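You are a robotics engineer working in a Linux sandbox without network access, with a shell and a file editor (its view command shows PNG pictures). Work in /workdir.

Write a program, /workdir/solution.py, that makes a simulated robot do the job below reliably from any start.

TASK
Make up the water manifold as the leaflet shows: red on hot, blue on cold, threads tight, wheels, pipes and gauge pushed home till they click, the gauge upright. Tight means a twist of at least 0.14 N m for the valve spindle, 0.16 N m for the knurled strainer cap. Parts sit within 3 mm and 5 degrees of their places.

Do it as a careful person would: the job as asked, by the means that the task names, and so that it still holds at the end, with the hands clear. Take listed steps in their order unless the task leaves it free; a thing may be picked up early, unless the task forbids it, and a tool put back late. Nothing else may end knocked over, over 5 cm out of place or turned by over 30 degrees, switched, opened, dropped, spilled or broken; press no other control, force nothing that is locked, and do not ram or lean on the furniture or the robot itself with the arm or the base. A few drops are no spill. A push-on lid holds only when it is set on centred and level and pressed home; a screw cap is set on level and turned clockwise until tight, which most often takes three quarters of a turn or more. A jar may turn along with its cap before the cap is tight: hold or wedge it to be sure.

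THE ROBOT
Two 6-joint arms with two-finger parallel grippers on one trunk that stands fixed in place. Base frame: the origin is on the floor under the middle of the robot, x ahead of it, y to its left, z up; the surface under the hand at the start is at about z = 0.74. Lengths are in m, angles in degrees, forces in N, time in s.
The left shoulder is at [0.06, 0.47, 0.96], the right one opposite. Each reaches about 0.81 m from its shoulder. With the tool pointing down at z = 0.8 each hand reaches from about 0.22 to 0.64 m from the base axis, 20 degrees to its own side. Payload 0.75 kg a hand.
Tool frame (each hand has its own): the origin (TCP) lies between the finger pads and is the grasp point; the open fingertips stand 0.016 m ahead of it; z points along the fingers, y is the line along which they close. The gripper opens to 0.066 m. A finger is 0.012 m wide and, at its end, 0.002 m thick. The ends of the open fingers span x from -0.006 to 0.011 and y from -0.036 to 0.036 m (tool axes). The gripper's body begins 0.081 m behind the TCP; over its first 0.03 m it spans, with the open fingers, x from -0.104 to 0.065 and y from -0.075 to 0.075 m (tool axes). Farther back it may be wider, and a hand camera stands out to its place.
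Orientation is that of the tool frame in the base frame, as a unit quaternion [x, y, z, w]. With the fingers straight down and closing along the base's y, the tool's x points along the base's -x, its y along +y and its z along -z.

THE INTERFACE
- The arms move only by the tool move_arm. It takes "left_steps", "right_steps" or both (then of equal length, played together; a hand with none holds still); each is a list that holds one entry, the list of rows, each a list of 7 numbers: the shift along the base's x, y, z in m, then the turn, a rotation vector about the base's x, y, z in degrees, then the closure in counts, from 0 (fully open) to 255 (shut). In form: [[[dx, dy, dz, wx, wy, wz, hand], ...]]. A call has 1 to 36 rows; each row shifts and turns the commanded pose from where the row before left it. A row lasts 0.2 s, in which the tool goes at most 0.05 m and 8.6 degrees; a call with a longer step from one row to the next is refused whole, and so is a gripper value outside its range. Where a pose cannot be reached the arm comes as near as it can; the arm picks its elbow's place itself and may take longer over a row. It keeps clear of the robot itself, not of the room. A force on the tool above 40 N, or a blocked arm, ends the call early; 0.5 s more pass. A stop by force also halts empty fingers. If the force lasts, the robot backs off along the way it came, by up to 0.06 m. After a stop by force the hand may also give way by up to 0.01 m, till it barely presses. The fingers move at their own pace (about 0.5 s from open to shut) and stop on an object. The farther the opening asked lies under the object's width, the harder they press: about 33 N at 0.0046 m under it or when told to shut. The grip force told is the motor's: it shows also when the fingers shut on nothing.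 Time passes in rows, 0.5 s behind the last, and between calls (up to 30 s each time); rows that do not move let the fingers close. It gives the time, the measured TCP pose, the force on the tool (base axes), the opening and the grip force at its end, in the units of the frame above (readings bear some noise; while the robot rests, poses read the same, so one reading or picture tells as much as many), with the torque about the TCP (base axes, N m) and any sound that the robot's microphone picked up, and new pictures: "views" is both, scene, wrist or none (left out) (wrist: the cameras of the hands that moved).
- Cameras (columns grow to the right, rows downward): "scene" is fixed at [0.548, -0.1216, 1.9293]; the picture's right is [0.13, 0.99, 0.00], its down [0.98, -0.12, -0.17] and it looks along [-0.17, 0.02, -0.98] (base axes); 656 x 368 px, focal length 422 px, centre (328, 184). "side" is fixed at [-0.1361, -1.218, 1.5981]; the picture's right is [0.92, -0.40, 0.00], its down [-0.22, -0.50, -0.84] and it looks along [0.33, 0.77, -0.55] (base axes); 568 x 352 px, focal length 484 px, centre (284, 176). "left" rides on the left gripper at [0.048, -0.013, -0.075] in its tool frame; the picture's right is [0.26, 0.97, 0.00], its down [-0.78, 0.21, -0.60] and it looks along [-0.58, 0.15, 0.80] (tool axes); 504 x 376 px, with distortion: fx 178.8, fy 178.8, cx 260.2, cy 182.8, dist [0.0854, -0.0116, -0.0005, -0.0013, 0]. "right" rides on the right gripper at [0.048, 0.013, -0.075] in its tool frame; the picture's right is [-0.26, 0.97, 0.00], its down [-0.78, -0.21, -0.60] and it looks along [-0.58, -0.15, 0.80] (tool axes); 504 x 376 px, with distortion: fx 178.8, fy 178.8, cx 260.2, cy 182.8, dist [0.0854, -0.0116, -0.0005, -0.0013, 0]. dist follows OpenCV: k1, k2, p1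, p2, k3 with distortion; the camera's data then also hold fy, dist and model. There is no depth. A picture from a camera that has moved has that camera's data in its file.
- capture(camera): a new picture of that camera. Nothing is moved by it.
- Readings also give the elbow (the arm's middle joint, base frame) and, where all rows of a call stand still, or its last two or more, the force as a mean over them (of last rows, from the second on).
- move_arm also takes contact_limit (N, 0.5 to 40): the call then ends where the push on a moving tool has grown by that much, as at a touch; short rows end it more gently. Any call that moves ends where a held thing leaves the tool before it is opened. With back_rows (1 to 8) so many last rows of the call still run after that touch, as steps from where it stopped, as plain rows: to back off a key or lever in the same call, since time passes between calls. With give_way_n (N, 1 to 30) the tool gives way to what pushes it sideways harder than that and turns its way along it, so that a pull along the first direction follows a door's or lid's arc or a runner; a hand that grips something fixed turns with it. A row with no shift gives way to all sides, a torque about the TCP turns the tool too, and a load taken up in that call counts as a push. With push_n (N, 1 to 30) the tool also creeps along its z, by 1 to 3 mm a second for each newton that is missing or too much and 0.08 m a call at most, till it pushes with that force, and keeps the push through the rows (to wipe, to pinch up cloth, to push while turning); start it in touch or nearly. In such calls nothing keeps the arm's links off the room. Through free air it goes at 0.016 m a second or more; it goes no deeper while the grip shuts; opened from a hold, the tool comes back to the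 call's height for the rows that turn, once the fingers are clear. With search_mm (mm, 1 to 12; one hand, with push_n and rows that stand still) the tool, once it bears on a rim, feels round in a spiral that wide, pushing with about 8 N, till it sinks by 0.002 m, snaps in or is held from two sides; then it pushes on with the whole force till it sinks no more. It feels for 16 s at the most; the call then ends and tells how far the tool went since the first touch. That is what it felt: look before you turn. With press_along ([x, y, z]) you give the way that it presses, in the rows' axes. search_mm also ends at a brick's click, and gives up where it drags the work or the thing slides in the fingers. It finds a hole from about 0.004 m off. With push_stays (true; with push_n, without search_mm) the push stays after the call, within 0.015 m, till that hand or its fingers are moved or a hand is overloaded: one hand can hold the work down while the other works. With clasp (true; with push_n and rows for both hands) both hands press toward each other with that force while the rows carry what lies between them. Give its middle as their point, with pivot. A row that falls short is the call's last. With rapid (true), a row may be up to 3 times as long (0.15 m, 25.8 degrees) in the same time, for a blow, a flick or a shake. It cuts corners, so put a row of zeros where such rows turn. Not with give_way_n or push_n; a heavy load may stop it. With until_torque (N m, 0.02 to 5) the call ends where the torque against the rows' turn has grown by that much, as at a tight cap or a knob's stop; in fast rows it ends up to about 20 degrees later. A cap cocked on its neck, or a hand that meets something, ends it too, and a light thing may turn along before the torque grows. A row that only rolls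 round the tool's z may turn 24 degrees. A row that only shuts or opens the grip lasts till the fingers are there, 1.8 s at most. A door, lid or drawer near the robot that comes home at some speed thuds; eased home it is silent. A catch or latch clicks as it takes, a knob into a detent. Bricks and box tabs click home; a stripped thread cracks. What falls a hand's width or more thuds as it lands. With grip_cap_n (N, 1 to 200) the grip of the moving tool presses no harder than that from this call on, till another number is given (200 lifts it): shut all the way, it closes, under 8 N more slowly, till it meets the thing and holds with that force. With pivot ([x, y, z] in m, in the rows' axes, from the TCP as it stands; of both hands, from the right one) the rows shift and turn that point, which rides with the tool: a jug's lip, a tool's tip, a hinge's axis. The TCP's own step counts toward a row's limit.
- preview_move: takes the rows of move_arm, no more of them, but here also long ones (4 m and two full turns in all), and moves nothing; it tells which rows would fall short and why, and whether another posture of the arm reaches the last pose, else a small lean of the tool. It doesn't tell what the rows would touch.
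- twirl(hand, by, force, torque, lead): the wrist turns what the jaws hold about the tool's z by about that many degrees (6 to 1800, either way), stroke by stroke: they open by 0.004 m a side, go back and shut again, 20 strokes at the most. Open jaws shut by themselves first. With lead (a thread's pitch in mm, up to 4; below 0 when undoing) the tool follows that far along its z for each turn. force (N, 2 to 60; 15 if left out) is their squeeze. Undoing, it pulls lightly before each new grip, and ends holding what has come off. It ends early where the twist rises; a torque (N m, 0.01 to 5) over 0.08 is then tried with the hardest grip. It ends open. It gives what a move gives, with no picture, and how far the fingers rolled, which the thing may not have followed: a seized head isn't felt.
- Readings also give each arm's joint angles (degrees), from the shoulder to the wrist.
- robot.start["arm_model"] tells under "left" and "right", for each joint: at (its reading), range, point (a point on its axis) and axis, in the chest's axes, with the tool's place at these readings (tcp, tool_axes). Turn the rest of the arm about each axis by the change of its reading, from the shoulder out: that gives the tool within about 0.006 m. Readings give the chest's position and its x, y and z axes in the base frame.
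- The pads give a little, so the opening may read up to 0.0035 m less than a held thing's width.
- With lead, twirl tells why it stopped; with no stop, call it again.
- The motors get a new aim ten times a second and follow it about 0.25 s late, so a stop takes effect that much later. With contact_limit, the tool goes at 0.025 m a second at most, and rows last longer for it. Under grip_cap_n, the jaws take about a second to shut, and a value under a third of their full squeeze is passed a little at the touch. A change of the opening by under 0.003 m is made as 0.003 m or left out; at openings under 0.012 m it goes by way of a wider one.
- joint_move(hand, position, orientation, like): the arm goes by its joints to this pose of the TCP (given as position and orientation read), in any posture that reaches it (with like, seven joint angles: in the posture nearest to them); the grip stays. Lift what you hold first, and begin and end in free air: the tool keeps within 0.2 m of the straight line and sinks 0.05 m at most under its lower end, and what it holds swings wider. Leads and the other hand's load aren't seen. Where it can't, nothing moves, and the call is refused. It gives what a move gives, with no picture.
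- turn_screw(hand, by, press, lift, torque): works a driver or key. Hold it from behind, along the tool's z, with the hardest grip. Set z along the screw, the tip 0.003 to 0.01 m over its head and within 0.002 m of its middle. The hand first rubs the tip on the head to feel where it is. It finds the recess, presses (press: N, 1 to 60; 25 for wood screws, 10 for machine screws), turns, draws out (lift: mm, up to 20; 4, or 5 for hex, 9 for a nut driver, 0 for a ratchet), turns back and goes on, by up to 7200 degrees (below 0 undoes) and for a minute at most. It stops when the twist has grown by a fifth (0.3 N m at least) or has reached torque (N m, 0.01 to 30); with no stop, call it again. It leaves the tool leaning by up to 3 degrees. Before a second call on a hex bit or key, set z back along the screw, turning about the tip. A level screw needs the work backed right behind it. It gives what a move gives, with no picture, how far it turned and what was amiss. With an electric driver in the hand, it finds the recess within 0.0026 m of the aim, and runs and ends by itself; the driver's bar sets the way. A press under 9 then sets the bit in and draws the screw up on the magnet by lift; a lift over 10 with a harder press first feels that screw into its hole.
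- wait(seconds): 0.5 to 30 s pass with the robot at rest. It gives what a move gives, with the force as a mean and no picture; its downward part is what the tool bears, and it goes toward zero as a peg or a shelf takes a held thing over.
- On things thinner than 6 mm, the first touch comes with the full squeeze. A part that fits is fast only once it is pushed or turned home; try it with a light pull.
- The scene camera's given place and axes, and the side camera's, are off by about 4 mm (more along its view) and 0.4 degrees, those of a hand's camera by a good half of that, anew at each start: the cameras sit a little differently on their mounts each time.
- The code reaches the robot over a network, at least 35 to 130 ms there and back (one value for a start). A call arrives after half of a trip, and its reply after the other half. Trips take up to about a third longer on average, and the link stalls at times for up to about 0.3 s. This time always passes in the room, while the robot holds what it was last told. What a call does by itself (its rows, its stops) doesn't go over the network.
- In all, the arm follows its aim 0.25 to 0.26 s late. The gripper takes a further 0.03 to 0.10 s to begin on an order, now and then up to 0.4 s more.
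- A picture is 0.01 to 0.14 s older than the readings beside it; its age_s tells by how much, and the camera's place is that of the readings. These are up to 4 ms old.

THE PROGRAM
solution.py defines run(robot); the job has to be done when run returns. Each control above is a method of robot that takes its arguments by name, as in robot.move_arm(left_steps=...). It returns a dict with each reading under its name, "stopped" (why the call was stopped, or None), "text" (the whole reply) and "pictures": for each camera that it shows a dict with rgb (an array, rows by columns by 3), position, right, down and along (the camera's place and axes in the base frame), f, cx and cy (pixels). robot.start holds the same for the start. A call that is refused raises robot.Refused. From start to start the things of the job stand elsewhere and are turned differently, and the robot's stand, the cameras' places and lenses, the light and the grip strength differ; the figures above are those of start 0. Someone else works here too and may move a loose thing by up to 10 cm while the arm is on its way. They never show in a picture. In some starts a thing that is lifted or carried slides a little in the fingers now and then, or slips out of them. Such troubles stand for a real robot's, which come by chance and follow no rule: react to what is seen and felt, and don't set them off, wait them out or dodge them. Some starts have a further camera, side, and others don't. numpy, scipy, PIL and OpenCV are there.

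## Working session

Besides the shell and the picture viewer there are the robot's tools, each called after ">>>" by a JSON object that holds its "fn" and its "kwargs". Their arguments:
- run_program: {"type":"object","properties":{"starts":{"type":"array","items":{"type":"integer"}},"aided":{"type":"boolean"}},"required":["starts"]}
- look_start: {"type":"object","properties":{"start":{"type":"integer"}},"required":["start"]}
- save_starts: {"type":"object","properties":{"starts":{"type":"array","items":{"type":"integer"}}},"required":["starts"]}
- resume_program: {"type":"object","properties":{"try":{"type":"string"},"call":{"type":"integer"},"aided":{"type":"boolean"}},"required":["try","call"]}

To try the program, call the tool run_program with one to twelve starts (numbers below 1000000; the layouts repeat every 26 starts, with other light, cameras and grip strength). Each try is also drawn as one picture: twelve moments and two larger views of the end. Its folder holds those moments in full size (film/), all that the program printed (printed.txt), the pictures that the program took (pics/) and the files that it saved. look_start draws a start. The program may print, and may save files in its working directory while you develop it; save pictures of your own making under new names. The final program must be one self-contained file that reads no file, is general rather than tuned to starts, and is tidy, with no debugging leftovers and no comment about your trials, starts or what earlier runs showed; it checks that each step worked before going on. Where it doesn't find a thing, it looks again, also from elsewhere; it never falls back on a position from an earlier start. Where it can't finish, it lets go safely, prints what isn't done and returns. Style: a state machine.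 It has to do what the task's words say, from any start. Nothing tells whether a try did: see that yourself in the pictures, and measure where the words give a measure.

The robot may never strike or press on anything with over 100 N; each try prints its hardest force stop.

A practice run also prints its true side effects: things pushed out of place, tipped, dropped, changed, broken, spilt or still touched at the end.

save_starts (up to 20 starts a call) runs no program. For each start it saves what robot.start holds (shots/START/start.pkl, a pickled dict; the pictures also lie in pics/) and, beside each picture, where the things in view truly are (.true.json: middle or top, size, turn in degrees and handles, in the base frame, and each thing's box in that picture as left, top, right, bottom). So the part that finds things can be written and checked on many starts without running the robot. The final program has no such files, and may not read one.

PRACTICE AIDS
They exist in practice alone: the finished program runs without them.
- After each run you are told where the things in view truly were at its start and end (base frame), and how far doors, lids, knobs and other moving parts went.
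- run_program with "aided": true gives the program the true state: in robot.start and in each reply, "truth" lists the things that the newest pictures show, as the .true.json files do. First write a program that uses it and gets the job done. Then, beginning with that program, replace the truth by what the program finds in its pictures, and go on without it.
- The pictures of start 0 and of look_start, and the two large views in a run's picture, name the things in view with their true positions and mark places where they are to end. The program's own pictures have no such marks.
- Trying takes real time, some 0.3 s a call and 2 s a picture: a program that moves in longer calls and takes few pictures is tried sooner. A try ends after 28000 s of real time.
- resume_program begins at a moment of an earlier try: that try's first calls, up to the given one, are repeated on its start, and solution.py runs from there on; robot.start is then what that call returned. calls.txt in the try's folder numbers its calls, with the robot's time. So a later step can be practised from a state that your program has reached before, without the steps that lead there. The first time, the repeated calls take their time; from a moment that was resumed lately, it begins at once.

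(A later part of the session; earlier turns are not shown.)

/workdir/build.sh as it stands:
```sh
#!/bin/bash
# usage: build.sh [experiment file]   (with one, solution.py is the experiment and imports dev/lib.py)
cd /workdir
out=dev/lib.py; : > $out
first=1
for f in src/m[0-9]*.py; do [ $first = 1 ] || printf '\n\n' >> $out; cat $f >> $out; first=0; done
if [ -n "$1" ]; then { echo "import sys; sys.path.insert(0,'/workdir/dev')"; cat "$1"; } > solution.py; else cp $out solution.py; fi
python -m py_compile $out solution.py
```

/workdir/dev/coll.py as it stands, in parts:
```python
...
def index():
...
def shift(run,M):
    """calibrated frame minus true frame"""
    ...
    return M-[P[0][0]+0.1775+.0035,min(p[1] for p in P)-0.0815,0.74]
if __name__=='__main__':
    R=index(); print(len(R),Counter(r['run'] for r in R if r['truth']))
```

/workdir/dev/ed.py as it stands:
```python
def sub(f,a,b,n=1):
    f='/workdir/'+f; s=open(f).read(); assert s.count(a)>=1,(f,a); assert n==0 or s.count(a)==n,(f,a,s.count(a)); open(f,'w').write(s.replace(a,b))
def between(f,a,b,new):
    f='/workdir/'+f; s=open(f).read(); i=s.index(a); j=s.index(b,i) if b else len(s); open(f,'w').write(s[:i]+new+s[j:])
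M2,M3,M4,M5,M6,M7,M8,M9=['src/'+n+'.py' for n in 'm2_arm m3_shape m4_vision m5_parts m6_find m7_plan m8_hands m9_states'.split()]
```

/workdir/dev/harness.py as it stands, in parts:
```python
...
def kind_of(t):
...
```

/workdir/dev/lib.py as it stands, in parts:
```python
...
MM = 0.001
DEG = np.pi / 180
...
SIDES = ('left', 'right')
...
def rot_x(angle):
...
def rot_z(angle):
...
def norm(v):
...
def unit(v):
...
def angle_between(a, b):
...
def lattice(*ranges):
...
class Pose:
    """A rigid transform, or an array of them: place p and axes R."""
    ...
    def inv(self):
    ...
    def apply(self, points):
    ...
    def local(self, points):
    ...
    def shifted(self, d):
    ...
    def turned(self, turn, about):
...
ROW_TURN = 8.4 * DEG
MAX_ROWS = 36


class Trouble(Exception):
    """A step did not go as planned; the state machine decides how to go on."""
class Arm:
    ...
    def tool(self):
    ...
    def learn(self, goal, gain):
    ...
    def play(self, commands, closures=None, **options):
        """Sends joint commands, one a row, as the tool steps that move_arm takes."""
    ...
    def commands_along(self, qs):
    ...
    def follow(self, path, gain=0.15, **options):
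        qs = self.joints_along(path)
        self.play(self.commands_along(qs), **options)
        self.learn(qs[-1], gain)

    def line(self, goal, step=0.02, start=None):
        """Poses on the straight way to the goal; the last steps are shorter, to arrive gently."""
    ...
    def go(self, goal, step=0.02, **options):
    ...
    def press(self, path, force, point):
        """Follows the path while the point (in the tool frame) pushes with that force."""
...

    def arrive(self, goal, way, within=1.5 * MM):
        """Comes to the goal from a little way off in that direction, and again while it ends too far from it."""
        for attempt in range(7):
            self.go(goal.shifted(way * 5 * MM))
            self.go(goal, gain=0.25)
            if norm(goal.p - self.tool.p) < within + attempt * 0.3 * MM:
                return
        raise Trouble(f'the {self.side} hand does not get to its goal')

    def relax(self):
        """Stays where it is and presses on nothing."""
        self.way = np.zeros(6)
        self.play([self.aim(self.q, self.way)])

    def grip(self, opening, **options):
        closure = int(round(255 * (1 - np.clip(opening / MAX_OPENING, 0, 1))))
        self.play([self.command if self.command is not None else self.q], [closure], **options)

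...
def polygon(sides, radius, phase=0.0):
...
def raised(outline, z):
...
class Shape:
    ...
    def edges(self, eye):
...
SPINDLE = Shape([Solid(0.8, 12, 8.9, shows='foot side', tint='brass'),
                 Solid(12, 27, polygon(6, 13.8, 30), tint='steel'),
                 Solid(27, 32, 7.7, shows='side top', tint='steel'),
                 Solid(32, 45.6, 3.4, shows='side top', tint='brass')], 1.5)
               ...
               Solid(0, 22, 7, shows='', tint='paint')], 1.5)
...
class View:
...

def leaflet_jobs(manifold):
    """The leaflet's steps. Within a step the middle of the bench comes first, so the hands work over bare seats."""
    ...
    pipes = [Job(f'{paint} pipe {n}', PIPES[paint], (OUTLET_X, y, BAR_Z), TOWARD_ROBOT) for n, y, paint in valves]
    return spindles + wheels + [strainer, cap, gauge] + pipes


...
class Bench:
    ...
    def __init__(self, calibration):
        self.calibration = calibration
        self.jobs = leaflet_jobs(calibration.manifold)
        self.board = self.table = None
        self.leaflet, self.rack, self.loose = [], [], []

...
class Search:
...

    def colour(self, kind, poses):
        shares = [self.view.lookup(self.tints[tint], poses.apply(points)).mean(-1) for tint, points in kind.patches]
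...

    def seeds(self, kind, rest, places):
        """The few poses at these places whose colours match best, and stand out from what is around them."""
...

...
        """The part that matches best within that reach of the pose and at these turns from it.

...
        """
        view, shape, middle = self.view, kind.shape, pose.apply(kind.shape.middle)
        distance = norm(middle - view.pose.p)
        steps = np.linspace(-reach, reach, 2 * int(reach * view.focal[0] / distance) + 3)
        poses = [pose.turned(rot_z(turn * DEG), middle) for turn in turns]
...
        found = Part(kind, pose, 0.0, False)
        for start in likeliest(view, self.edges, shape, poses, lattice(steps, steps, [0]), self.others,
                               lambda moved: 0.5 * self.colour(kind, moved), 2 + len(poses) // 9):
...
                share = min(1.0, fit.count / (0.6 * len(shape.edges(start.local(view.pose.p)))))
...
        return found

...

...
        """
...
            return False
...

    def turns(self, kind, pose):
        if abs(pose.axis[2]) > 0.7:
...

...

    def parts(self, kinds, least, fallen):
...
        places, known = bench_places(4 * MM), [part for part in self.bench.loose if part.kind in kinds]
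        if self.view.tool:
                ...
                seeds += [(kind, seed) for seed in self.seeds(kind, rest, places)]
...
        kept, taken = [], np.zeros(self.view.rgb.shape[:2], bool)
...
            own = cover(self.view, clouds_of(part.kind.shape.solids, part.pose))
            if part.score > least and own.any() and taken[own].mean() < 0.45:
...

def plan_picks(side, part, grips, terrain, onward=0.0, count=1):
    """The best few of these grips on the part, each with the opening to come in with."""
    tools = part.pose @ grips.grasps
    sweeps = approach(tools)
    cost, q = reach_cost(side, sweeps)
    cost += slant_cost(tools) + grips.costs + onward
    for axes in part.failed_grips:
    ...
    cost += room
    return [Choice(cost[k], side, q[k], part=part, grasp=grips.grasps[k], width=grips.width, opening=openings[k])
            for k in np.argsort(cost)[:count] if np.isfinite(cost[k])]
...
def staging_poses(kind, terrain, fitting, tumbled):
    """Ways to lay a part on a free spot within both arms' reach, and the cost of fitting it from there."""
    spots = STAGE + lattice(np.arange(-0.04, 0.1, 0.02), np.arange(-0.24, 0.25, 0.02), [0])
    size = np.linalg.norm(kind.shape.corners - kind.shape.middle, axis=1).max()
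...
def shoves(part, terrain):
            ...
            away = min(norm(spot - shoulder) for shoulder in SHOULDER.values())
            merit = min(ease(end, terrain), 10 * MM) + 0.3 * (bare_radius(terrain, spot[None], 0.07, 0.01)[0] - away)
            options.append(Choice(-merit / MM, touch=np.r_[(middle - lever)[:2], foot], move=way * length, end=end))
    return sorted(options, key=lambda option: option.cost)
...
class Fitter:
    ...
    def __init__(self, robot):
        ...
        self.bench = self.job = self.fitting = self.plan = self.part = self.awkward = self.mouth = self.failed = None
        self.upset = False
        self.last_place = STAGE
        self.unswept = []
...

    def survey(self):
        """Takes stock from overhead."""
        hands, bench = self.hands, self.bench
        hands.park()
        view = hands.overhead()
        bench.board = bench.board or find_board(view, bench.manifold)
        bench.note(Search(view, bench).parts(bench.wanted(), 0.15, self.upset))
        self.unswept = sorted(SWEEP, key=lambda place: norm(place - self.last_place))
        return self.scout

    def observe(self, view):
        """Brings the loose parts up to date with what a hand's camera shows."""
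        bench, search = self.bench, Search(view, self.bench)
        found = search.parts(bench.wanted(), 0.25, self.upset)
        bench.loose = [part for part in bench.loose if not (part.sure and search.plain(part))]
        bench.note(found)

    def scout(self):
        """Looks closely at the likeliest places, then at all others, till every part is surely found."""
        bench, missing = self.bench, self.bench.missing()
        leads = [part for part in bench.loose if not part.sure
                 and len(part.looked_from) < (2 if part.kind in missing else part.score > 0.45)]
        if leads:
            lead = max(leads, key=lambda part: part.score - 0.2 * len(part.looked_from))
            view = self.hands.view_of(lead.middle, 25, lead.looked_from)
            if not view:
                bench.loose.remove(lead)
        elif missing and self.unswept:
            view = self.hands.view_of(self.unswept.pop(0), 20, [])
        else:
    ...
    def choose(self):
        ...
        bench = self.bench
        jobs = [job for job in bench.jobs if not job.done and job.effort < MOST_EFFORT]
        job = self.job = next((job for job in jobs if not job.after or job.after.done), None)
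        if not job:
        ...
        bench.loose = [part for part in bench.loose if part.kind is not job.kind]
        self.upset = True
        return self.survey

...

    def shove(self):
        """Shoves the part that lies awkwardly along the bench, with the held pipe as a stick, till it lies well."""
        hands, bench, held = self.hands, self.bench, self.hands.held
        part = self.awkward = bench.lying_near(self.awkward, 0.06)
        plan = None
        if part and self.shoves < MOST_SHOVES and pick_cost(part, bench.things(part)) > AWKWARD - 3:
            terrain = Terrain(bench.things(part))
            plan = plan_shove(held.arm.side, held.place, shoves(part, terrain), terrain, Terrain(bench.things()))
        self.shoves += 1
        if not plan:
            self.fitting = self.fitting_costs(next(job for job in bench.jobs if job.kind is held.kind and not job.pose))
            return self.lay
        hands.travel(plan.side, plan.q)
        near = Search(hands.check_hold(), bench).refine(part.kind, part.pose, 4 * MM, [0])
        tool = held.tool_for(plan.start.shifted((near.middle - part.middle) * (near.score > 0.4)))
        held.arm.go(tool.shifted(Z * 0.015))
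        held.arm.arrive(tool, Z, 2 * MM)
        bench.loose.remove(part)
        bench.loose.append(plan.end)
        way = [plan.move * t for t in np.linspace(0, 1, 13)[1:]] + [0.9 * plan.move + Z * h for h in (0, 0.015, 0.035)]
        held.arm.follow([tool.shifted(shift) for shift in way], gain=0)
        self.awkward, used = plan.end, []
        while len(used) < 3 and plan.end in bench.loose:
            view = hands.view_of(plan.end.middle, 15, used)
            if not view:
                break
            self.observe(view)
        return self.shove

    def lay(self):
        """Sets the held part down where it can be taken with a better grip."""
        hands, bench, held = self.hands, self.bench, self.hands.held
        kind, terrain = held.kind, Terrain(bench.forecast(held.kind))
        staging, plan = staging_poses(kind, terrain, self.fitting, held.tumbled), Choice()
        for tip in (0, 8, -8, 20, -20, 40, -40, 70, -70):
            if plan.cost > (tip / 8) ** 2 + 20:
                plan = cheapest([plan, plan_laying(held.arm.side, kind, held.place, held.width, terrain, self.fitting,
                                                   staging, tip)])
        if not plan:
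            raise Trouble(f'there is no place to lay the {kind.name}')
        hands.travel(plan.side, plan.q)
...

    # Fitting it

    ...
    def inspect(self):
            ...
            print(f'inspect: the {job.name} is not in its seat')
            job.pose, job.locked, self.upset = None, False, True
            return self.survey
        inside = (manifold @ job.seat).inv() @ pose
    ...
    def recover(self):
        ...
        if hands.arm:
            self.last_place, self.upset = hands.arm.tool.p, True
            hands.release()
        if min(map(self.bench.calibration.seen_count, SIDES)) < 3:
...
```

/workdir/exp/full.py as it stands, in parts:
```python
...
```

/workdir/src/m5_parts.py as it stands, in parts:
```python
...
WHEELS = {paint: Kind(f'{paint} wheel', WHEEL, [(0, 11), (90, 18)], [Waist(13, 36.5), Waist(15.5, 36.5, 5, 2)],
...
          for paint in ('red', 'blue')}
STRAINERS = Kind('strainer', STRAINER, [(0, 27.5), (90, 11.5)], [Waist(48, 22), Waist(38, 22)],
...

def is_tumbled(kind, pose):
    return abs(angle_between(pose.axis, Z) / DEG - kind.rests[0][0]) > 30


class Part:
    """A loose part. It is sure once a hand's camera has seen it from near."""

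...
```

View /workdir/v/b.png

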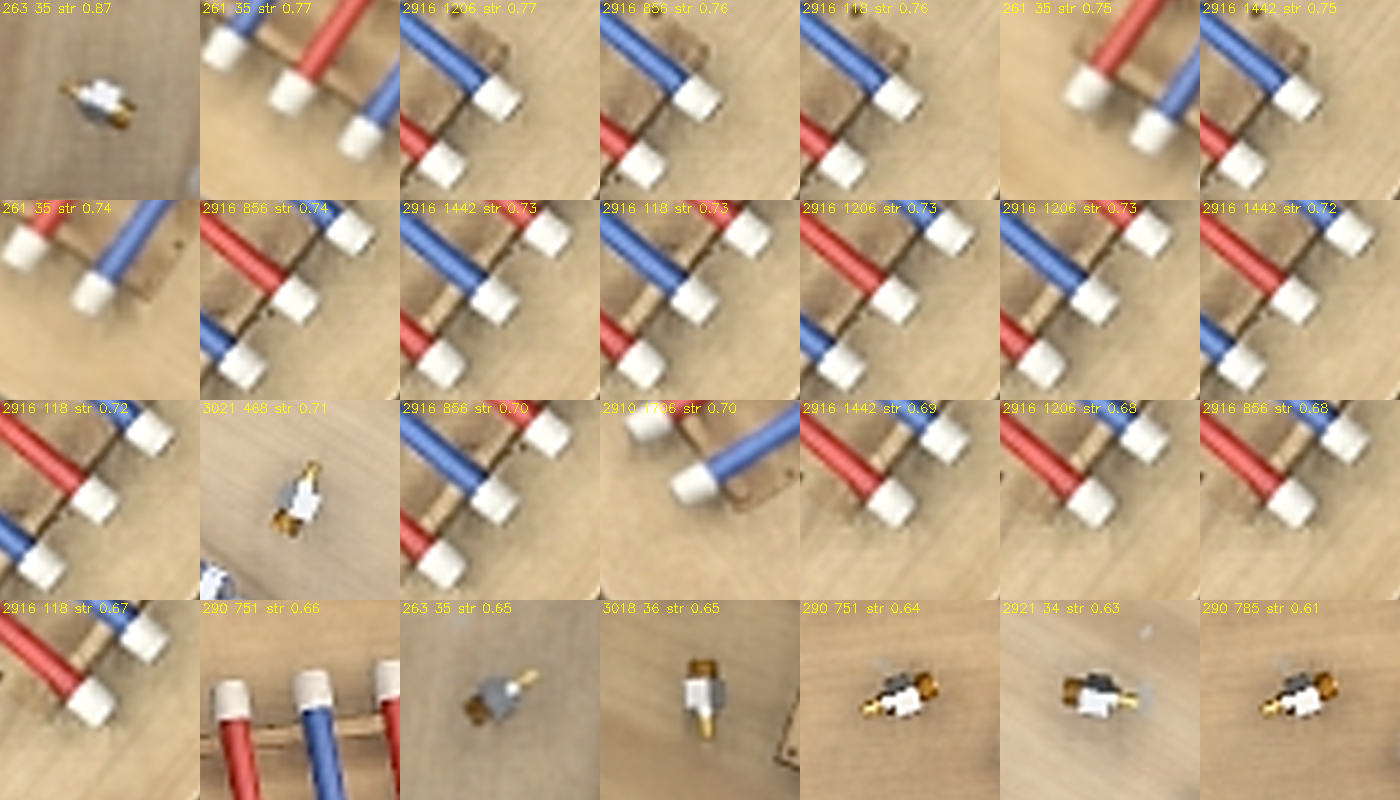

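View /workdir/v/a.png

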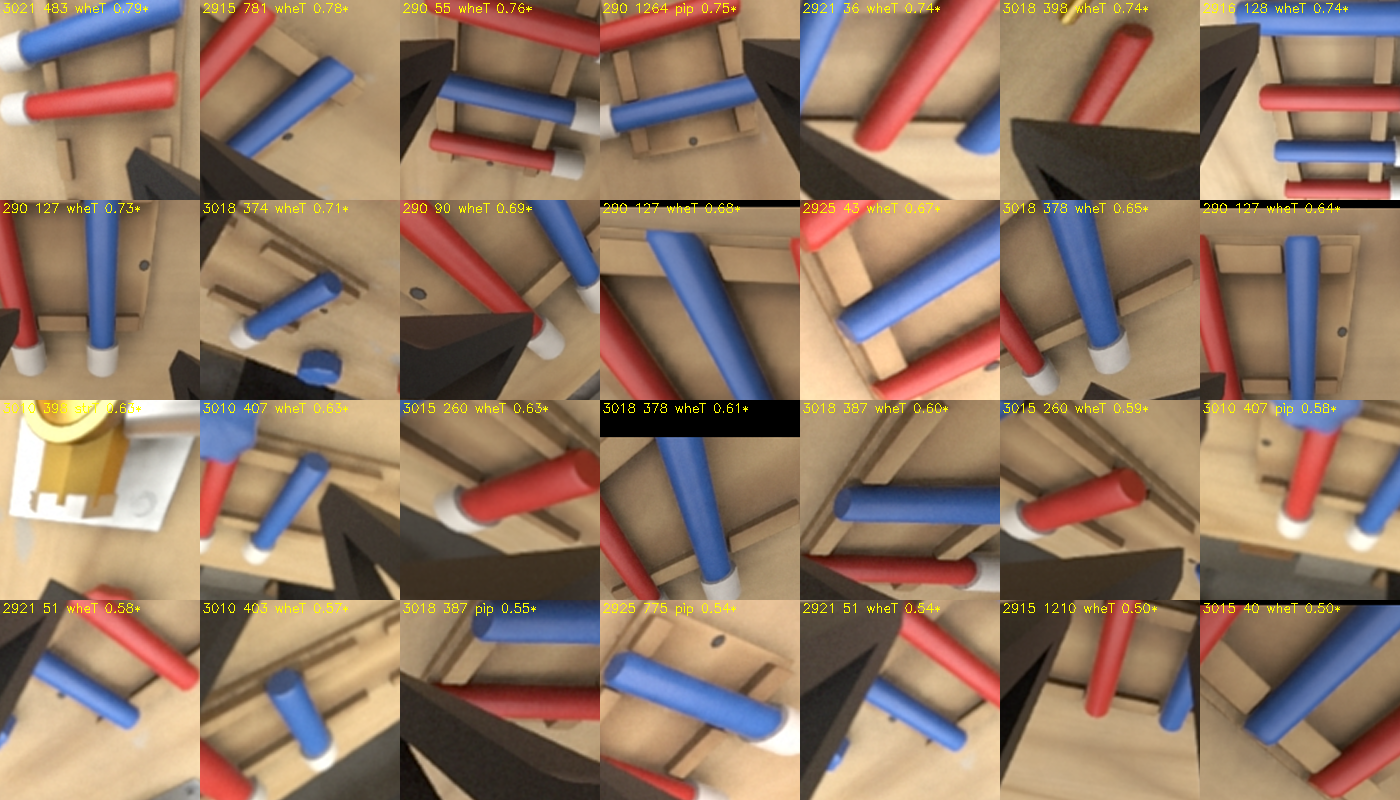

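```bash
cd /workdir; export OMP_NUM_THREADS=1; grep -c "coloured" src/m5_parts.py; cat > /tmp/e.py <<'EOF'
import sys; sys.path.insert(0,'/workdir/dev')
from ed import *
sub(M5,"""                      range(15, 56, 5), 9, 12.5, 'click', paint, spins=(0, -15, 15),
                      falls=[(180, 11), (50, 18), (130, 18)])""","""                      range(15, 56, 5), 9, 12.5, 'click', paint, spins=(0, -15, 15), falls=[(50, 18)])""")
between(M6,"    def refine(self, kind","    def turns(self",'''    def refine(self, kind, pose, reach, turns, propped=False):
        """The part that matches best within that reach of the pose and at these turns from it.

        A propped part may rest on something else, at another height and tilt.
        """
        view, shape, middle = self.view, kind.shape, pose.apply(kind.shape.middle)
        distance = norm(middle - view.pose.p)
        steps = np.linspace(-reach, reach, 2 * int(reach * view.focal[0] / distance) + 3)
        poses = [pose.turned(rot_z(turn * DEG), middle) for turn in turns]
        doubts = [(1.0, doubt_of([3, 3, 1.5 if shape is PIPE else 0.7], [0.7, 0.7, 6]), (2, 1.5, 1, 1))]
        doubts += [(0.85, doubt_of(6, 10), (3, 3, 2, 2, 1.5, 1, 1))] * (propped and distance < NEAR)
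        found = Part(kind, pose, 0.0, False)
        for start in likeliest(view, self.edges, shape, poses, lattice(steps, steps, [0]), self.others,
                               lambda moved: 0.5 * self.colour(kind, moved), 2 + len(poses) // 9):
            for weight, doubt, spreads in doubts:
                fit = fit_edges([view], shape, start, doubt, spreads, self.others)
                share = min(1.0, fit.count / (0.6 * len(shape.edges(start.local(view.pose.p)))))
                score = weight * fit.score * np.sqrt(self.colour(kind, fit.pose) * share)
                if score > found.score and fit.pose.apply(shape.corners)[:, 2].min() > TABLE_Z - 6 * MM:
                    found = Part(kind, fit.pose, float(score), False)
        whole = view.framed(found.pose.apply(shape.corners)).mean() > 0.95
        clear = distance < NEAR and whole and (shape is not WHEEL or self.check_wheel(found))
        found.sure = bool(clear and found.score > SURE)
        return found

    def check_wheel(self, part):
        """Marks down a wheel whose paint runs on past it, and turns it over if its socket is on the other side.

        Gives whether it shows which side that is.
        """
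        view, pose = self.view, part.pose
        clouds = clouds_of(WHEEL.solids, pose)
        around = cover(view, clouds, 5) & ~cover(view, clouds, 2)
        part.score *= 1 - 2.5 * float((self.tints[part.kind.patches[0][0]][around] > UNKNOWN).sum() / (around.sum() + 1))
        facing = unit(pose.local(view.pose.p) - WHEEL.middle)[2]
        face = WHEEL.middle * (1 + np.sign(facing))
        centre, rim = (pose.apply(face + raised(polygon(12, r * MM), 0)) for r in (2, 9))
        if abs(facing) < 0.25 or not view.shows(centre, self.others).all():
            return False
        centre, rim = (view.sample(view.project(points)[None])[0].sum(1) for points in (centre, rim))
        if (centre.min() < 0.5 * np.median(rim)) != (facing < 0):
            part.pose = pose @ Pose(2 * WHEEL.middle, rot_x(np.pi))
        return True

''')
between(M6,"        found = [self.refine(kind, seed, 6 * MM","        kept, taken =",'''        found = [self.refine(kind, seed, 6 * MM, self.turns(kind, seed), kind in fallen) for kind, seed in seeds]
''')
sub(M6,"""        for part in sorted(found, key=lambda p: -p.score):
""","""        for part in sorted(found, key=lambda p: -p.score * (1.3 if p.kind.shape is PIPE else 1)
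                           * (0.85 if is_tumbled(p.kind, p.pose) else 1)):
""")
sub(M6,'''    def parts(self, kinds, least, fallen):
''','''    def parts(self, kinds, least, fallen):
        """The parts of these kinds that score at least so much; those of the fallen kinds may lie any way up."""
''')
sub(M7,'''def is_tumbled(kind, pose):
    return abs(angle_between(pose.axis, Z) / DEG - kind.rests[0][0]) > 30


''','')
sub(M5,'''class Part:
''','''def is_tumbled(kind, pose):
    return abs(angle_between(pose.axis, Z) / DEG - kind.rests[0][0]) > 30


class Part:
''')
EOF
python /tmp/e.py; ./build.sh exp/full.py; cd dev; (python tdet2.py hand 4 > /tmp/b1.txt 2>&1 &) ; timeout 570 python tdet2.py hand 12 1; cat /tmp/b1.txt
```

```text
1
105 views 3.35 s each
spindle   hit  31 (sure  23) q5/25/50 [0.39, 0.52, 0.57] | miss 2 wrong 7 (sure 0) | false 8 sure 0 top [0.39, 0.39, 0.35, 0.34]
spindle T hit   0 (sure   0) q5/25/50 [0.0, 0.0, 0.0] | miss 0 wrong 0 (sure 0) | false 2 sure 0 top [0.39, 0.27]
wheel     hit  40 (sure  32) q5/25/50 [0.68, 0.79, 0.87] | miss 0 wrong 3 (sure 0) | false 9 sure 0 top [0.51, 0.5, 0.42, 0.4]
wheel   T hit   1 (sure   1) q5/25/50 [0.95, 0.95, 0.95] | miss 0 wrong 1 (sure 1) | false 15 sure 0 top [0.53, 0.49, 0.47, 0.45]
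strainer  hit   9 (sure   8) q5/25/50 [0.57, 0.65, 0.72] | miss 0 wrong 0 (sure 0) | false 19 sure 0 top [0.49, 0.44, 0.4, 0.37]
strainerT hit   3 (sure   2) q5/25/50 [0.37, 0.51, 0.68] | miss 0 wrong 0 (sure 0) | false 58 sure 1 top [0.63, 0.45, 0.42, 0.41]
cap       hit  11 (sure  12) q5/25/50 [0.57, 0.64, 0.81] | miss 0 wrong 0 (sure 0) | false 5 sure 0 top [0.33, 0.32, 0.29, 0.27]
cap     T hit   0 (sure   0) q5/25/50 [0.0, 0.0, 0.0] | miss 0 wrong 0 (sure 0) | false 7 sure 0 top [0.47, 0.37, 0.33, 0.33]
gauge     hit   7 (sure   6) q5/25/50 [0.57, 0.77, 0.78] | miss 0 wrong 0 (sure 0) | false 3 sure 0 top [0.34, 0.28, 0.25]
gauge   T hit   2 (sure   2) q5/25/50 [0.72, 0.74, 0.77] | miss 0 wrong 0 (sure 0) | false 39 sure 1 top [0.57, 0.47, 0.44, 0.42]
pipe      hit  62 (sure  35) q5/25/50 [0.39, 0.57, 0.65] | miss 4 wrong 3 (sure 2) | false 54 sure 6 top [0.75, 0.63, 0.58, 0.57]
242 views 0.45 s each
spindle   hit  64 (sure  45) q5/25/50 [0.37, 0.52, 0.58] | miss 3 wrong 8 (sure 1) | false 25 sure 0 top [0.39, 0.38, 0.37, 0.37]
wheel     hit  75 (sure  61) q5/25/50 [0.52, 0.79, 0.87] | miss 0 wrong 0 (sure 0) | false 21 sure 0 top [0.51, 0.5, 0.48, 0.46]
wheel   T hit   1 (sure   1) q5/25/50 [0.95, 0.95, 0.95] | miss 0 wrong 0 (sure 0) | false 0 sure 0 top []
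strainer  hit  21 (sure  20) q5/25/50 [0.53, 0.64, 0.7] | miss 2 wrong 0 (sure 0) | false 34 sure 0 top [0.69, 0.66, 0.54, 0.52]
strainerT hit   0 (sure   0) q5/25/50 [0.0, 0.0, 0.0] | miss 2 wrong 0 (sure 0) | false 0 sure 0 top []
cap       hit  19 (sure  17) q5/25/50 [0.36, 0.63, 0.74] | miss 0 wrong 0 (sure 0) | false 15 sure 0 top [0.67, 0.66, 0.38, 0.35]
gauge     hit  19 (sure  14) q5/25/50 [0.48, 0.73, 0.78] | miss 0 wrong 0 (sure 0) | false 9 sure 0 top [0.34, 0.32, 0.31, 0.29]
gauge   T hit   0 (sure   0) q5/25/50 [0.0, 0.0, 0.0] | miss 5 wrong 1 (sure 0) | false 0 sure 0 top []
pipe      hit 125 (sure  77) q5/25/50 [0.42, 0.59, 0.66] | miss 3 wrong 6 (sure 2) | false 56 sure 3 top [0.75, 0.57, 0.56, 0.55]
```

```bash
cd /workdir/dev; export OMP_NUM_THREADS=1; cat > /tmp/a.py <<'EOF'
import sys; sys.path.insert(0,'/workdir/dev')
from coll import *
res=pickle.load(open('/tmp/det_hand_1.pkl','rb'))
xs=[x for x in res if x[0] in('false','wrong') and x[4]]+[x for x in res if x[0]=='miss']; ims=[]
for x in xs[:18]:
    v=V(x[5],x[6]); B=v.bench; B.loose=[]; B.table=Pose(B.manifold.p-[.305,.765,0]); kinds=[k for k in KINDS if k.name.endswith(x[1])]
    found=Search(v,B).parts(kinds,.25,kinds); d=shift(x[5],B.manifold.p)
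    p=min(found,key=lambda p:abs(p.score-x[3]) if x[0]!='miss' else norm(p.middle-x[7]),default=None)
    t=p and min((t for t in v.truth if kind_of(t) is p.kind),key=lambda t:norm(p.middle-t['centre']-d),default=None)
    print(x[:3],x[5:7],p and ('%.2f'%p.score,'tilt %.0f'%(angle_between(p.pose.axis,Z)/DEG)),t and ((p.middle-t['centre']-d)*1000).round(),t and (t['tilt'],t['yaw']))
    ims.append(draw(v,[(p.kind.shape,p.pose)] if p else [],x[7] if x[0]=='miss' else None,.07,240,'%s %d %s'%(x[0],x[6],x[1]))[...,::-1])
ims+=[ims[0]*0]*(-len(ims)%6)
cv2.imwrite('/workdir/v/a.png',np.vstack([np.hstack(ims[i:i+6]) for i in range(0,len(ims),6)]))
EOF
python /tmp/a.py
```

```text
('false', 'pipe', np.False_) ('029_start0', 55) ('0.48', 'tilt 90') [43. -9.  9.] (90, -90.0)
('false', 'pipe', np.False_) ('029_start0', 1264) ('0.75', 'tilt 90') [24. -3. -2.] (90, -90.0)
('false', 'pipe', np.False_) ('029_start16', 128) ('0.47', 'tilt 90') [46. -9.  9.] (90, -90.0)
('false', 'pipe', np.False_) ('029_start16', 1444) ('0.47', 'tilt 90') [39. -0.  9.] (90, -90.0)
('false', 'strainer', np.True_) ('030_start10', 398) ('0.63', 'tilt 90') [133. 538. -18.] (90, 83.0)
('false', 'gauge', np.True_) ('030_start10', 398) ('0.57', 'tilt 90') [116. 308.  -2.] (180, -11.0)
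('wrong', 'pipe', False) ('030_start10', 403) ('0.53', 'tilt 90') [13. -1. -1.] (90, -90.0)
('false', 'pipe', np.False_) ('030_start10', 407) ('0.56', 'tilt 90') [-23.  -4.  -1.] (90, -90.0)
('wrong', 'wheel', True) ('030_start10', 407) ('0.69', 'tilt 29') [ 4. -1.  1.] (52, -48.0)
('false', 'pipe', np.False_) ('030_start18', 387) ('0.55', 'tilt 90') [22.  4. -2.] (90, -89.0)
('wrong', 'pipe', False) ('030_start21', 483) ('0.68', 'tilt 90') [7. 3. 1.] (90, 90.0)
('miss', 'spindle', False) ('029_start0', 252) ('0.32', 'tilt 0') [79. 13. 11.] (90, 178.0)
('miss', 'pipe', False) ('029_start0', 1264) ('0.75', 'tilt 90') [24. -3. -2.] (90, -90.0)
('miss', 'pipe', False) ('030_start10', 345) ('0.38', 'tilt 90') [10. 20.  9.] (90, -90.0)
('miss', 'pipe', False) ('030_start10', 407) ('0.56', 'tilt 90') [-23.  -4.  -1.] (90, -90.0)
('miss', 'pipe', False) ('030_start18', 387) ('0.55', 'tilt 90') [22.  4. -2.] (90, -89.0)
('miss', 'spindle', False) ('030_start21', 509) None None None
```

View /workdir/v/a.png

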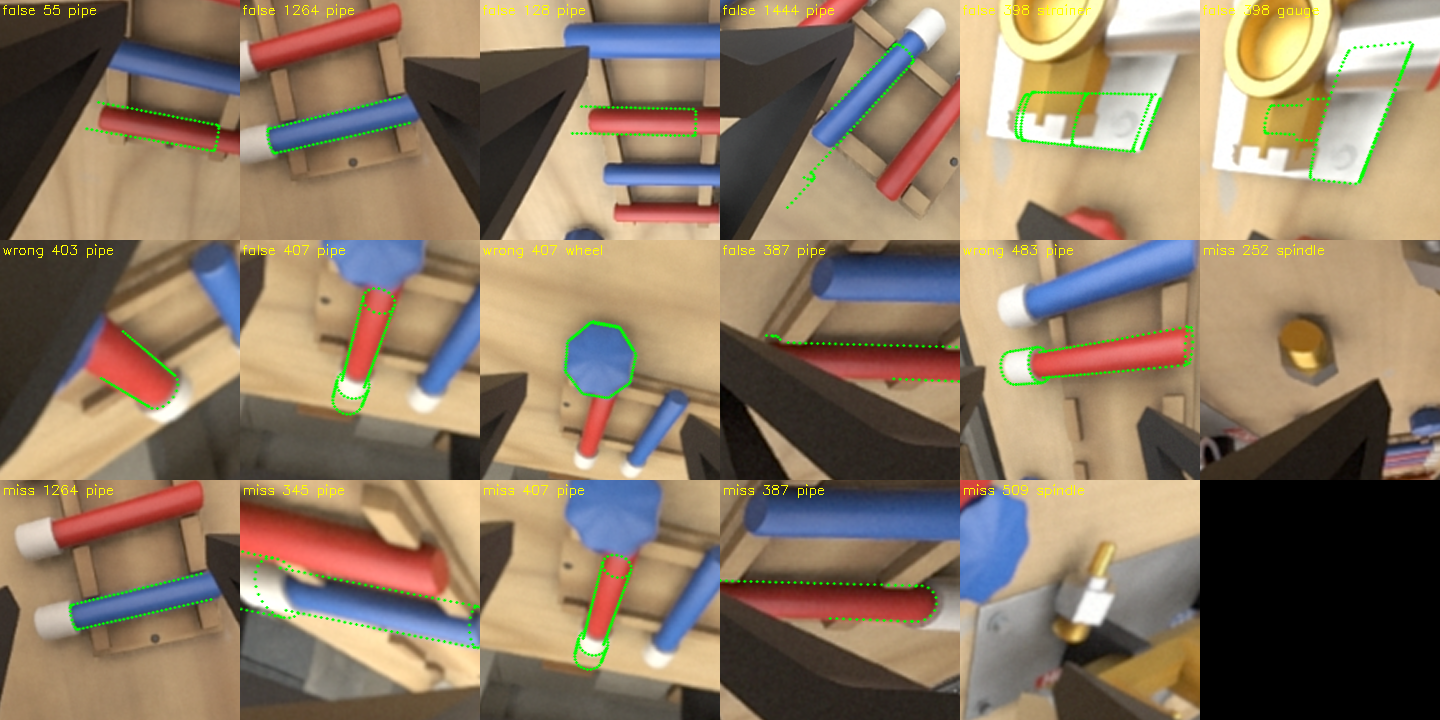

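```bash
cd /workdir; export OMP_NUM_THREADS=1; cat > /tmp/e.py <<'EOF'
import sys; sys.path.insert(0,'/workdir/dev')
from ed import *
between(M6,"    def colour(self, kind, poses):","    def seeds(",'''    def shares(self, kind, poses):
        return [self.view.lookup(self.tints[tint], poses.apply(points)).mean(-1) for tint, points in kind.patches]

    def colour(self, kind, poses):
        return np.prod(self.shares(kind, poses), 0) ** (1 / len(kind.patches))

''')
sub(M6,"""                share = min(1.0, fit.count / (0.6 * len(shape.edges(start.local(view.pose.p)))))
""","""                shown = min(view.shows(fit.pose.apply(points)).mean() for _, points in kind.patches)
                share = min(1.0, 0.3 + shown, fit.count / (0.6 * len(shape.edges(start.local(view.pose.p)))))
""")
sub(M6,"""        found.sure = bool(clear and found.score > SURE)
""","""        found.sure = bool(clear and found.score > SURE and max(self.shares(kind, found.pose)) > UNKNOWN + 0.05)
""")
# state machine
between(M9,"    def survey(self):","    def scout(self):",'''    def survey(self):
        """Takes stock from overhead."""
        hands, bench = self.hands, self.bench
        hands.park()
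        view = hands.overhead()
        bench.table = bench.table or find_table(view, bench.manifold)
        bench.board = bench.board or find_board(view, bench.manifold)
        bench.note(Search(view, bench).parts(bench.wanted(), 0.15, self.fallen))
        self.unswept = sorted(SWEEP, key=lambda place: norm(place - self.last_place))
        return self.scout

    @property
    def fallen(self):
        """Once the work has begun, a part that is missed may have tumbled."""
        return self.bench.missing() if self.job else ()

    def observe(self, view):
        """Brings the loose parts up to date with what a hand's camera shows."""
        bench, search, eye = self.bench, Search(view, self.bench), view.pose.p
        found = search.parts(bench.wanted(), 0.25, self.fallen)
        for part in [part for part in bench.loose if search.plain(part)]:
            if part.sure and not any(seen.kind is part.kind and norm(seen.middle - part.middle) < 12 * MM
                                     for seen in found):
                bench.loose.remove(part)
            elif not part.sure and all(norm(eye - old) > 0.03 for old in part.looked_from):
                part.looked_from.append(eye)
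        bench.note(found)

''')
sub(M9,"        self.upset = False\n","")
sub(M9,"        self.upset = True\n","")
sub(M9,"            job.pose, job.locked, self.upset = None, False, True\n","            job.pose, job.locked = None, False\n")
sub(M9,"            self.last_place, self.upset = hands.arm.tool.p, True\n","            self.last_place = hands.arm.tool.p\n")
EOF
python /tmp/e.py; ./build.sh exp/full.py; grep -n upset src/*.py; cat > /tmp/a.py <<'EOF'
import sys; sys.path.insert(0,'/workdir/dev')
from coll import *
R=index(); ims=[]; out=[]
for r in R:
    if not r['hand'] or r['held'] or r['state'] not in('scout','close_in','pick','data'): continue
    for t in r['truth']:
        if 'spindle' in t['name'] and t['centre'][2]<.76 and norm(r['eye']-t['centre'])<.22: out.append((r,t))
print(len(out)); rows=[]
for r,t in out[::2]:
    v=V(r['run'],r['n']); B=v.bench; B.loose=[]; B.table=Pose(B.manifold.p-[.305,.765,0]); pose=truth_pose(t).shifted(shift(r['run'],r['M'])); s=Search(v,B)
    if not s.plain(Part(SPINDLES,pose,1,True)): continue
    p=s.refine(SPINDLES,pose,8*MM,range(0,360,20)); fit=fit_edges([v],SPINDLE,p.pose,doubt_of(.1,.1),(1,),s.others)
    rows.append((p.score,fit.score,*s.shares(SPINDLES,p.pose),t['centre'][2]>.7535,r['run'],r['n'],p.pose))
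A=np.array([x[:5] for x in rows],float); print(len(A))
for k in (0,1): print(np.percentile(A[A[:,4]==k][:,:4],[5,25,50,75],axis=0).round(2),(A[:,4]==k).sum())
rows.sort(key=lambda x:x[0])
for x in rows[:24:2]+rows[len(rows)//2::len(rows)//12][:6]:
    ims.append(draw(V(x[5],x[6]),[(SPINDLE,x[7])],None,.035,240,'%.2f e%.2f b%.2f s%.2f'%x[:4])[...,::-1])
cv2.imwrite('/workdir/v/a.png',np.vstack([np.hstack(ims[i:i+6]) for i in range(0,18,6)]))
EOF
python /tmp/a.py
```

```text
573
157
[[0.44 0.6  0.52 0.28]
 [0.57 0.68 0.68 0.69]
 [0.63 0.72 0.76 0.84]
 [0.68 0.75 0.82 0.95]] 139
[[0.45 0.59 0.67 0.48]
 [0.5  0.64 0.71 0.5 ]
 [0.55 0.68 0.75 0.5 ]
 [0.56 0.74 0.81 0.54]] 18
```

View /workdir/v/a.png

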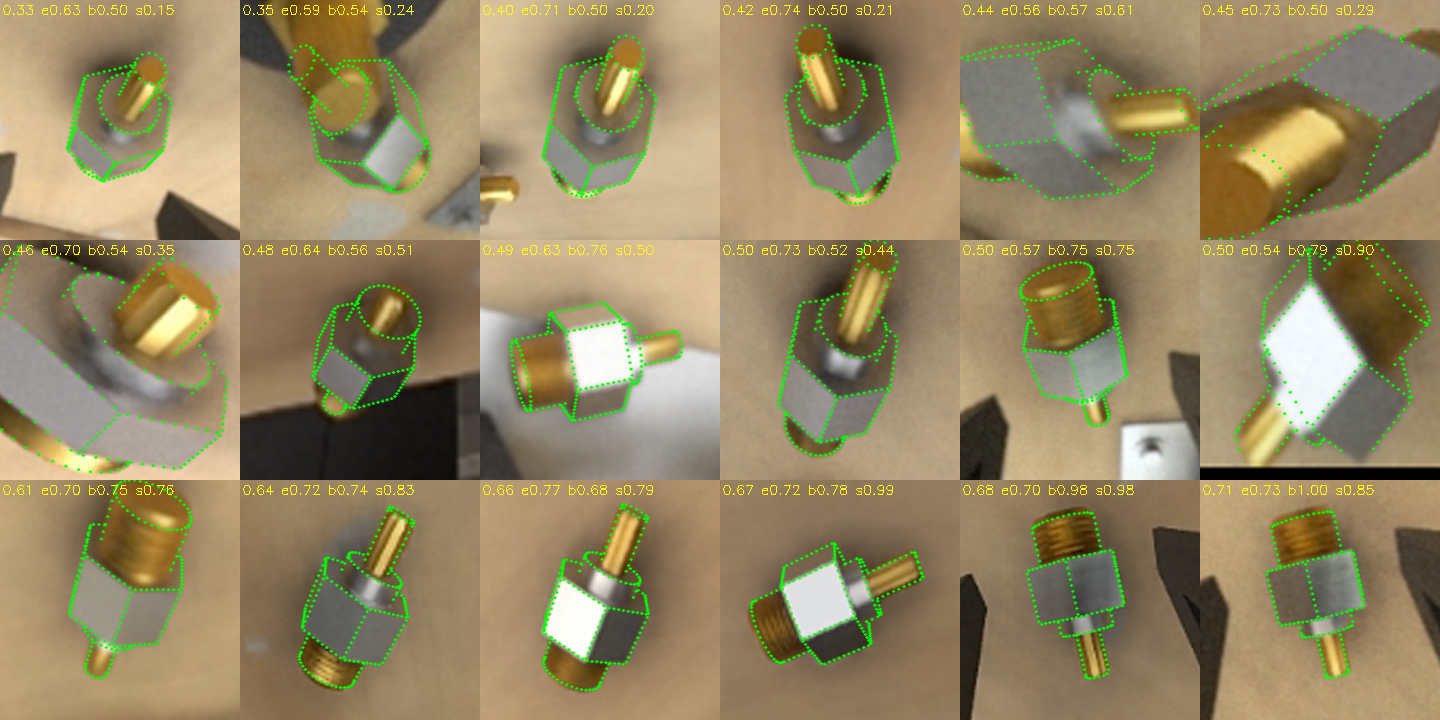

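```bash
cd /workdir; export OMP_NUM_THREADS=1; cat > /tmp/e.py <<'EOF'
import sys; sys.path.insert(0,'/workdir/dev')
from ed import *
# arm
sub(M2,"""        self.play(self.commands_along(qs), **options)
        self.learn(qs[-1], gain)
""","""        self.play(self.commands_along(qs), **options)
        if norm(self.tool.p - path[-1].p) < BLOCKED:
            self.learn(qs[-1], gain)
""")
sub(M2,"MAX_ROWS = 36\n","MAX_ROWS = 36\nBLOCKED = 7 * MM\n")
between(M2,"    def arrive(","    def relax(",'''    def arrive(self, goal, way, within=1.5 * MM):
        """Comes to the goal from a little way off in that direction, and again while it ends too far from it.

        Where it keeps ending short, something is in the way, and the goal gives way a little.
        """
        for attempt in range(7):
            self.go(goal.shifted(way * 5 * MM))
            self.go(goal, gain=0.25)
            miss = self.tool.p - goal.p
            if norm(miss) < within + attempt * 0.3 * MM:
                return
            if attempt and miss @ way > BLOCKED:
                break
            goal = goal.shifted(way * np.clip(miss @ way, 0, 0.8 * MM) * bool(attempt))
        raise Trouble(f'the {self.side} hand does not get to its goal')

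''')
# planning
sub(M7,'''    tools = part.pose @ grips.grasps
    sweeps = approach(tools)
    cost, q = reach_cost(side, sweeps)
''','''    tools = gripping(part, grips)
    grasps, sweeps = part.pose.inv() @ tools, approach(tools)
    cost, q = reach_cost(side, sweeps)
''')
sub(M7,"part=part, grasp=grips.grasps[k], width","part=part, grasp=grasps[k], width")
sub(M7,'''def plan_picks(side''','''def gripping(part, grips):
    """The tool poses for these grips, a little higher where the fingertips would graze what the part lies on."""
    tools = part.pose @ grips.grasps
    ends = lattice(FINGER[0, 1:3], np.array([-0.5, 0.5]) * (grips.width + 16 * MM), FINGER[:1, 0])
    height = tools.apply(ends)[..., 2].min(-1) - part.pose.apply(part.kind.shape.corners)[:, 2].min()
    return tools.shifted(way_back(tools) * np.clip(3.5 * MM - height, 0, 2.5 * MM)[:, None])


def plan_picks(side''')
sub(M7,'''        tools = part.pose @ grips.grasps
        for side in SIDES:
''','''        tools = gripping(part, grips)
        for side in SIDES:
''')
sub(M7,"""            merit = min(ease(end, terrain), 10 * MM) + 0.3 * (bare_radius(terrain, spot[None], 0.07, 0.01)[0] - away)
""","""            likely = [end.pose.turned(rot_z(a * DEG), end.middle) for a in ((-20, 20) if lying else (0,))]
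            merit = np.mean([min(ease(Part(part.kind, pose, 1.0, False), terrain), 10 * MM) for pose in likely])
            merit += 0.3 * (bare_radius(terrain, spot[None], 0.07, 0.01)[0] - away)
""")
sub(M7,"    spots = STAGE + lattice(np.arange(-0.04, 0.1, 0.02),","    spots = STAGE + lattice(np.arange(-0.04, 0.12, 0.02),")
# jobs
sub(M5,"""    return spindles + wheels + [strainer, cap, gauge] + pipes
""","""    return [spindles, wheels, [strainer], [cap], [gauge], pipes]
""")
sub(M5,"def leaflet_jobs(manifold):","def leaflet_steps(manifold):")
sub(M5,"""        self.jobs = leaflet_jobs(calibration.manifold)
""","""        self.steps = leaflet_steps(calibration.manifold)
        self.jobs = sum(self.steps, [])
""")
sub(M9,"""        jobs = [job for job in bench.jobs if not job.done and job.effort < MOST_EFFORT]
""","""        jobs = [job for step in bench.steps for job in sorted(step, key=lambda job: job.effort // 4)
                if not job.done and job.effort < MOST_EFFORT]
""")
between(M9,"    def shove(self):","    # Fitting it",'''    def shove(self):
        """Shoves the part that lies awkwardly along the bench, with the held pipe as a stick, till it lies well."""
        hands, bench, held = self.hands, self.bench, self.hands.held
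        near = [part for part in bench.loose if part.sure and part.kind is self.awkward.kind
                and norm(part.middle - self.awkward.middle) < 0.06]
        cost, part = max(((pick_cost(part, bench.things(part)), part) for part in near),
                         key=lambda pair: pair[0], default=(0, None))
        plan = Choice()
        if cost > AWKWARD - 1 and self.shoves < MOST_SHOVES:
            terrain = Terrain(bench.things(part))
            plan = plan_shove(held.arm.side, held.place, shoves(part, terrain), terrain, Terrain(bench.things()))
        self.shoves += 1
        if plan.cost >= cost:
            self.fitting = self.fitting_costs(next(job for job in bench.jobs if job.kind is held.kind and not job.pose))
            return self.lay
        hands.travel(plan.side, plan.q)
        seen = Search(hands.check_hold(), bench).refine(part.kind, part.pose, 6 * MM, [0])
        tool = held.tool_for(plan.start.shifted((seen.middle - part.middle) * (seen.score > 0.4)))
        held.arm.go(tool.shifted(Z * 0.015))
        held.arm.arrive(tool, Z, 2 * MM)
        bench.loose.remove(part)
        bench.loose.append(plan.end)
        way = [plan.move * t for t in np.linspace(0, 1, 13)[1:]] + [0.9 * plan.move + Z * h for h in (0, 0.015, 0.035)]
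        held.arm.follow([tool.shifted(shift) for shift in way], gain=0)
        self.awkward, used = plan.end, []
        while len(used) < 3 and part.kind in bench.missing():
            view = hands.view_of(plan.end.middle, 15, used)
            if not view:
                break
            self.observe(view)
        if part.kind not in bench.missing():
            bench.loose = [part for part in bench.loose if part.sure]
        return self.shove

    def lay(self):
        """Sets the held part down where it can be taken with a better grip."""
        hands, bench, held = self.hands, self.bench, self.hands.held
        kind, terrain = held.kind, Terrain(bench.forecast(held.kind))
        staging, plan = staging_poses(kind, terrain, self.fitting, held.tumbled), Choice()
        for tip in (0, 8, -8, 20, -20, 40, -40, 70, -70):
            if plan.cost > (tip / 8) ** 2 + 20:
                plan = cheapest([plan, plan_laying(held.arm.side, kind, held.place, held.width, terrain, self.fitting,
                                                   staging, tip)])
        if not plan:
            raise Trouble(f'there is no place to lay the {kind.name}')
        hands.travel(plan.side, plan.q)
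        self.observe(hands.check_hold())
        bench.loose = [part for part in bench.loose if part.sure or part.score > SURE]
        if Terrain(bench.things()).clearance(plan.pose.apply(kind.shape.corners) + Z * 5 * MM).min() < 0:
            raise Trouble(f'the place for the {kind.name} is taken')
        bench.loose.append(Part(kind, plan.pose, 1.0, False))
        tool = held.tool_for(plan.let_go)
        held.arm.go(tool.shifted(way_back(tool) * 0.015))
        held.arm.arrive(tool.shifted(Z * 2 * MM), Z, 2 * MM)
        held.arm.press([tool] * 2, -1.5 * Z, pad_point())
        hands.release()
        self.last_place = plan.pose.p
        return self.scout

''')
EOF
python /tmp/e.py; ./build.sh exp/full.py; cat > dev/tfall.py <<'EOF'
"""offline: how are tumbled parts planned for?"""
from replay import *
import sys
rng=np.random.default_rng(0)
def upgrade(F):
    B=F.bench; B.table=Pose(B.manifold.p-[.305,.765,0]); B.steps=[B.jobs]; return B
if __name__=='__main__':
  for run,n in (('030_start15',202),('030_start18',273)):
    for kind,tilt,h in [(WHEELS['red'],180,11),(WHEELS['red'],90,18),(GAUGES,180,22.5),(GAUGES,53.5,17.7),(GAUGES,90,24.8),(STRAINERS,90,11.5),(CAPS,90,19.7),(SPINDLES,0,23),(PIPES['red'],90,10)]:
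      for rep in range(2):
        F=S(run,n,'choose'); B=upgrade(F); job=next(j for j in B.jobs if j.kind is kind)
        k=B.jobs.index(job)
        for j in B.jobs[:k]:
            j.pose=j.at(j.kind.home); j.done=True; B.loose.remove(next(p for p in B.loose if p.kind is j.kind))
        B.loose=[p for p in B.loose if p.kind is not kind]; T=Terrain(B.things())
        while True:
            spot=B.manifold.p+[rng.uniform(-.25,-.08),rng.uniform(-.4,.1),0]
            if bare_radius(T,spot[None],.07,.001)[0]>=.06: break
        part=Part(kind,kind.resting((tilt,h),spot,rng.uniform(0,6.3)),1,True); B.loose.append(part); fit=F.fitting_costs(job); line='%s %s:'%(kind.name,tilt); t0=time.time()
        for it in range(5):
            c=plan_fetch(B,[part],fit)
            if not c: line+=' none'; break
            line+=' %s %.1f %s'%(c.side,c.cost,'direct' if c.direct else 'lay')
            if c.direct: break
            B.loose.remove(part); T=Terrain(B.forecast(kind)); st=staging_poses(kind,T,fit,is_tumbled(kind,part.pose)); plan=Choice()
            for tip in (0, 8, -8, 20, -20, 40, -40, 70, -70):
                if plan.cost > (tip / 8) ** 2 + 20: plan=cheapest([plan,plan_laying(c.side,kind,squared(c.grasp.inv()),c.width,T,fit,st,tip)])
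            if not plan: line+=' nolay'; break
            line+='(%.1f tilt %.0f/%.0f)'%(plan.cost,angle_between(plan.pose.axis,Z)/DEG,angle_between(plan.let_go.axis,Z)/DEG); part=Part(kind,plan.pose,1,True); B.loose.append(part)
        print(line,'%.0fs'%(time.time()-t0),flush=True)
EOF
cd dev; timeout 570 python tfall.py
```

```text
red wheel 180: none 15s
red wheel 180: none 20s
red wheel 90: right 6.2 direct 0s
red wheel 90: right 7.7 direct 0s
gauge 180: none 13s
gauge 180: none 20s
gauge 53.5: left 3.6 lay(0.5 tilt 0/0) right 0.3 direct 3s
gauge 53.5: right 4.5 lay(1.3 tilt 0/0) right 0.3 direct 3s
gauge 90: left 4.3 lay(1.0 tilt 0/0) right 0.3 direct 3s
gauge 90: right 8.8 lay(5.6 tilt 53/53) right 4.5 lay(1.3 tilt 0/0) right 0.3 direct 5s
strainer 90: right 6.7 lay(3.0 tilt 90/90) right 2.7 direct 1s
strainer 90: right 2.0 direct 0s
cap 90: right 4.5 direct 0s
cap 90: right 2.8 direct 0s
spindle 0: left 1.6 direct 0s
spindle 0: left 1.6 direct 0s
red pipe 90: right 1.5 direct 0s
red pipe 90: right 1.5 direct 0s
red wheel 180: none 16s
red wheel 180: right 8.4 lay(3.0 tilt 90/90) left 2.0 direct 1s
red wheel 90: right 5.5 lay(2.2 tilt 90/90) left 2.0 direct 1s
red wheel 90: left 2.3 direct 0s
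gauge 180: none 8s
gauge 180: none 14s
gauge 53.5: right 5.9 lay(2.6 tilt 0/0) right 1.3 direct 3s
gauge 53.5: right 4.6 lay(1.4 tilt 0/0) right 1.3 direct 3s
gauge 90: left 10.2 lay(7.0 tilt 53/53) right 4.6 lay(1.4 tilt 0/0) right 1.3 direct 5s
gauge 90: right 5.8 lay(2.6 tilt 0/0) right 1.3 direct 2s
strainer 90: left 7.7 lay(4.1 tilt 90/90) right 3.7 direct 1s
strainer 90: left 7.7 lay(4.1 tilt 90/90) right 3.7 direct 1s
cap 90: right 6.6 direct 0s
cap 90: left 7.0 lay(3.9 tilt 90/90) right 3.8 direct 1s
spindle 0: right 1.8 direct 0s
spindle 0: right 1.7 direct 0s
red pipe 90: left 1.0 direct 0s
red pipe 90: left 5.3 direct 0s
```

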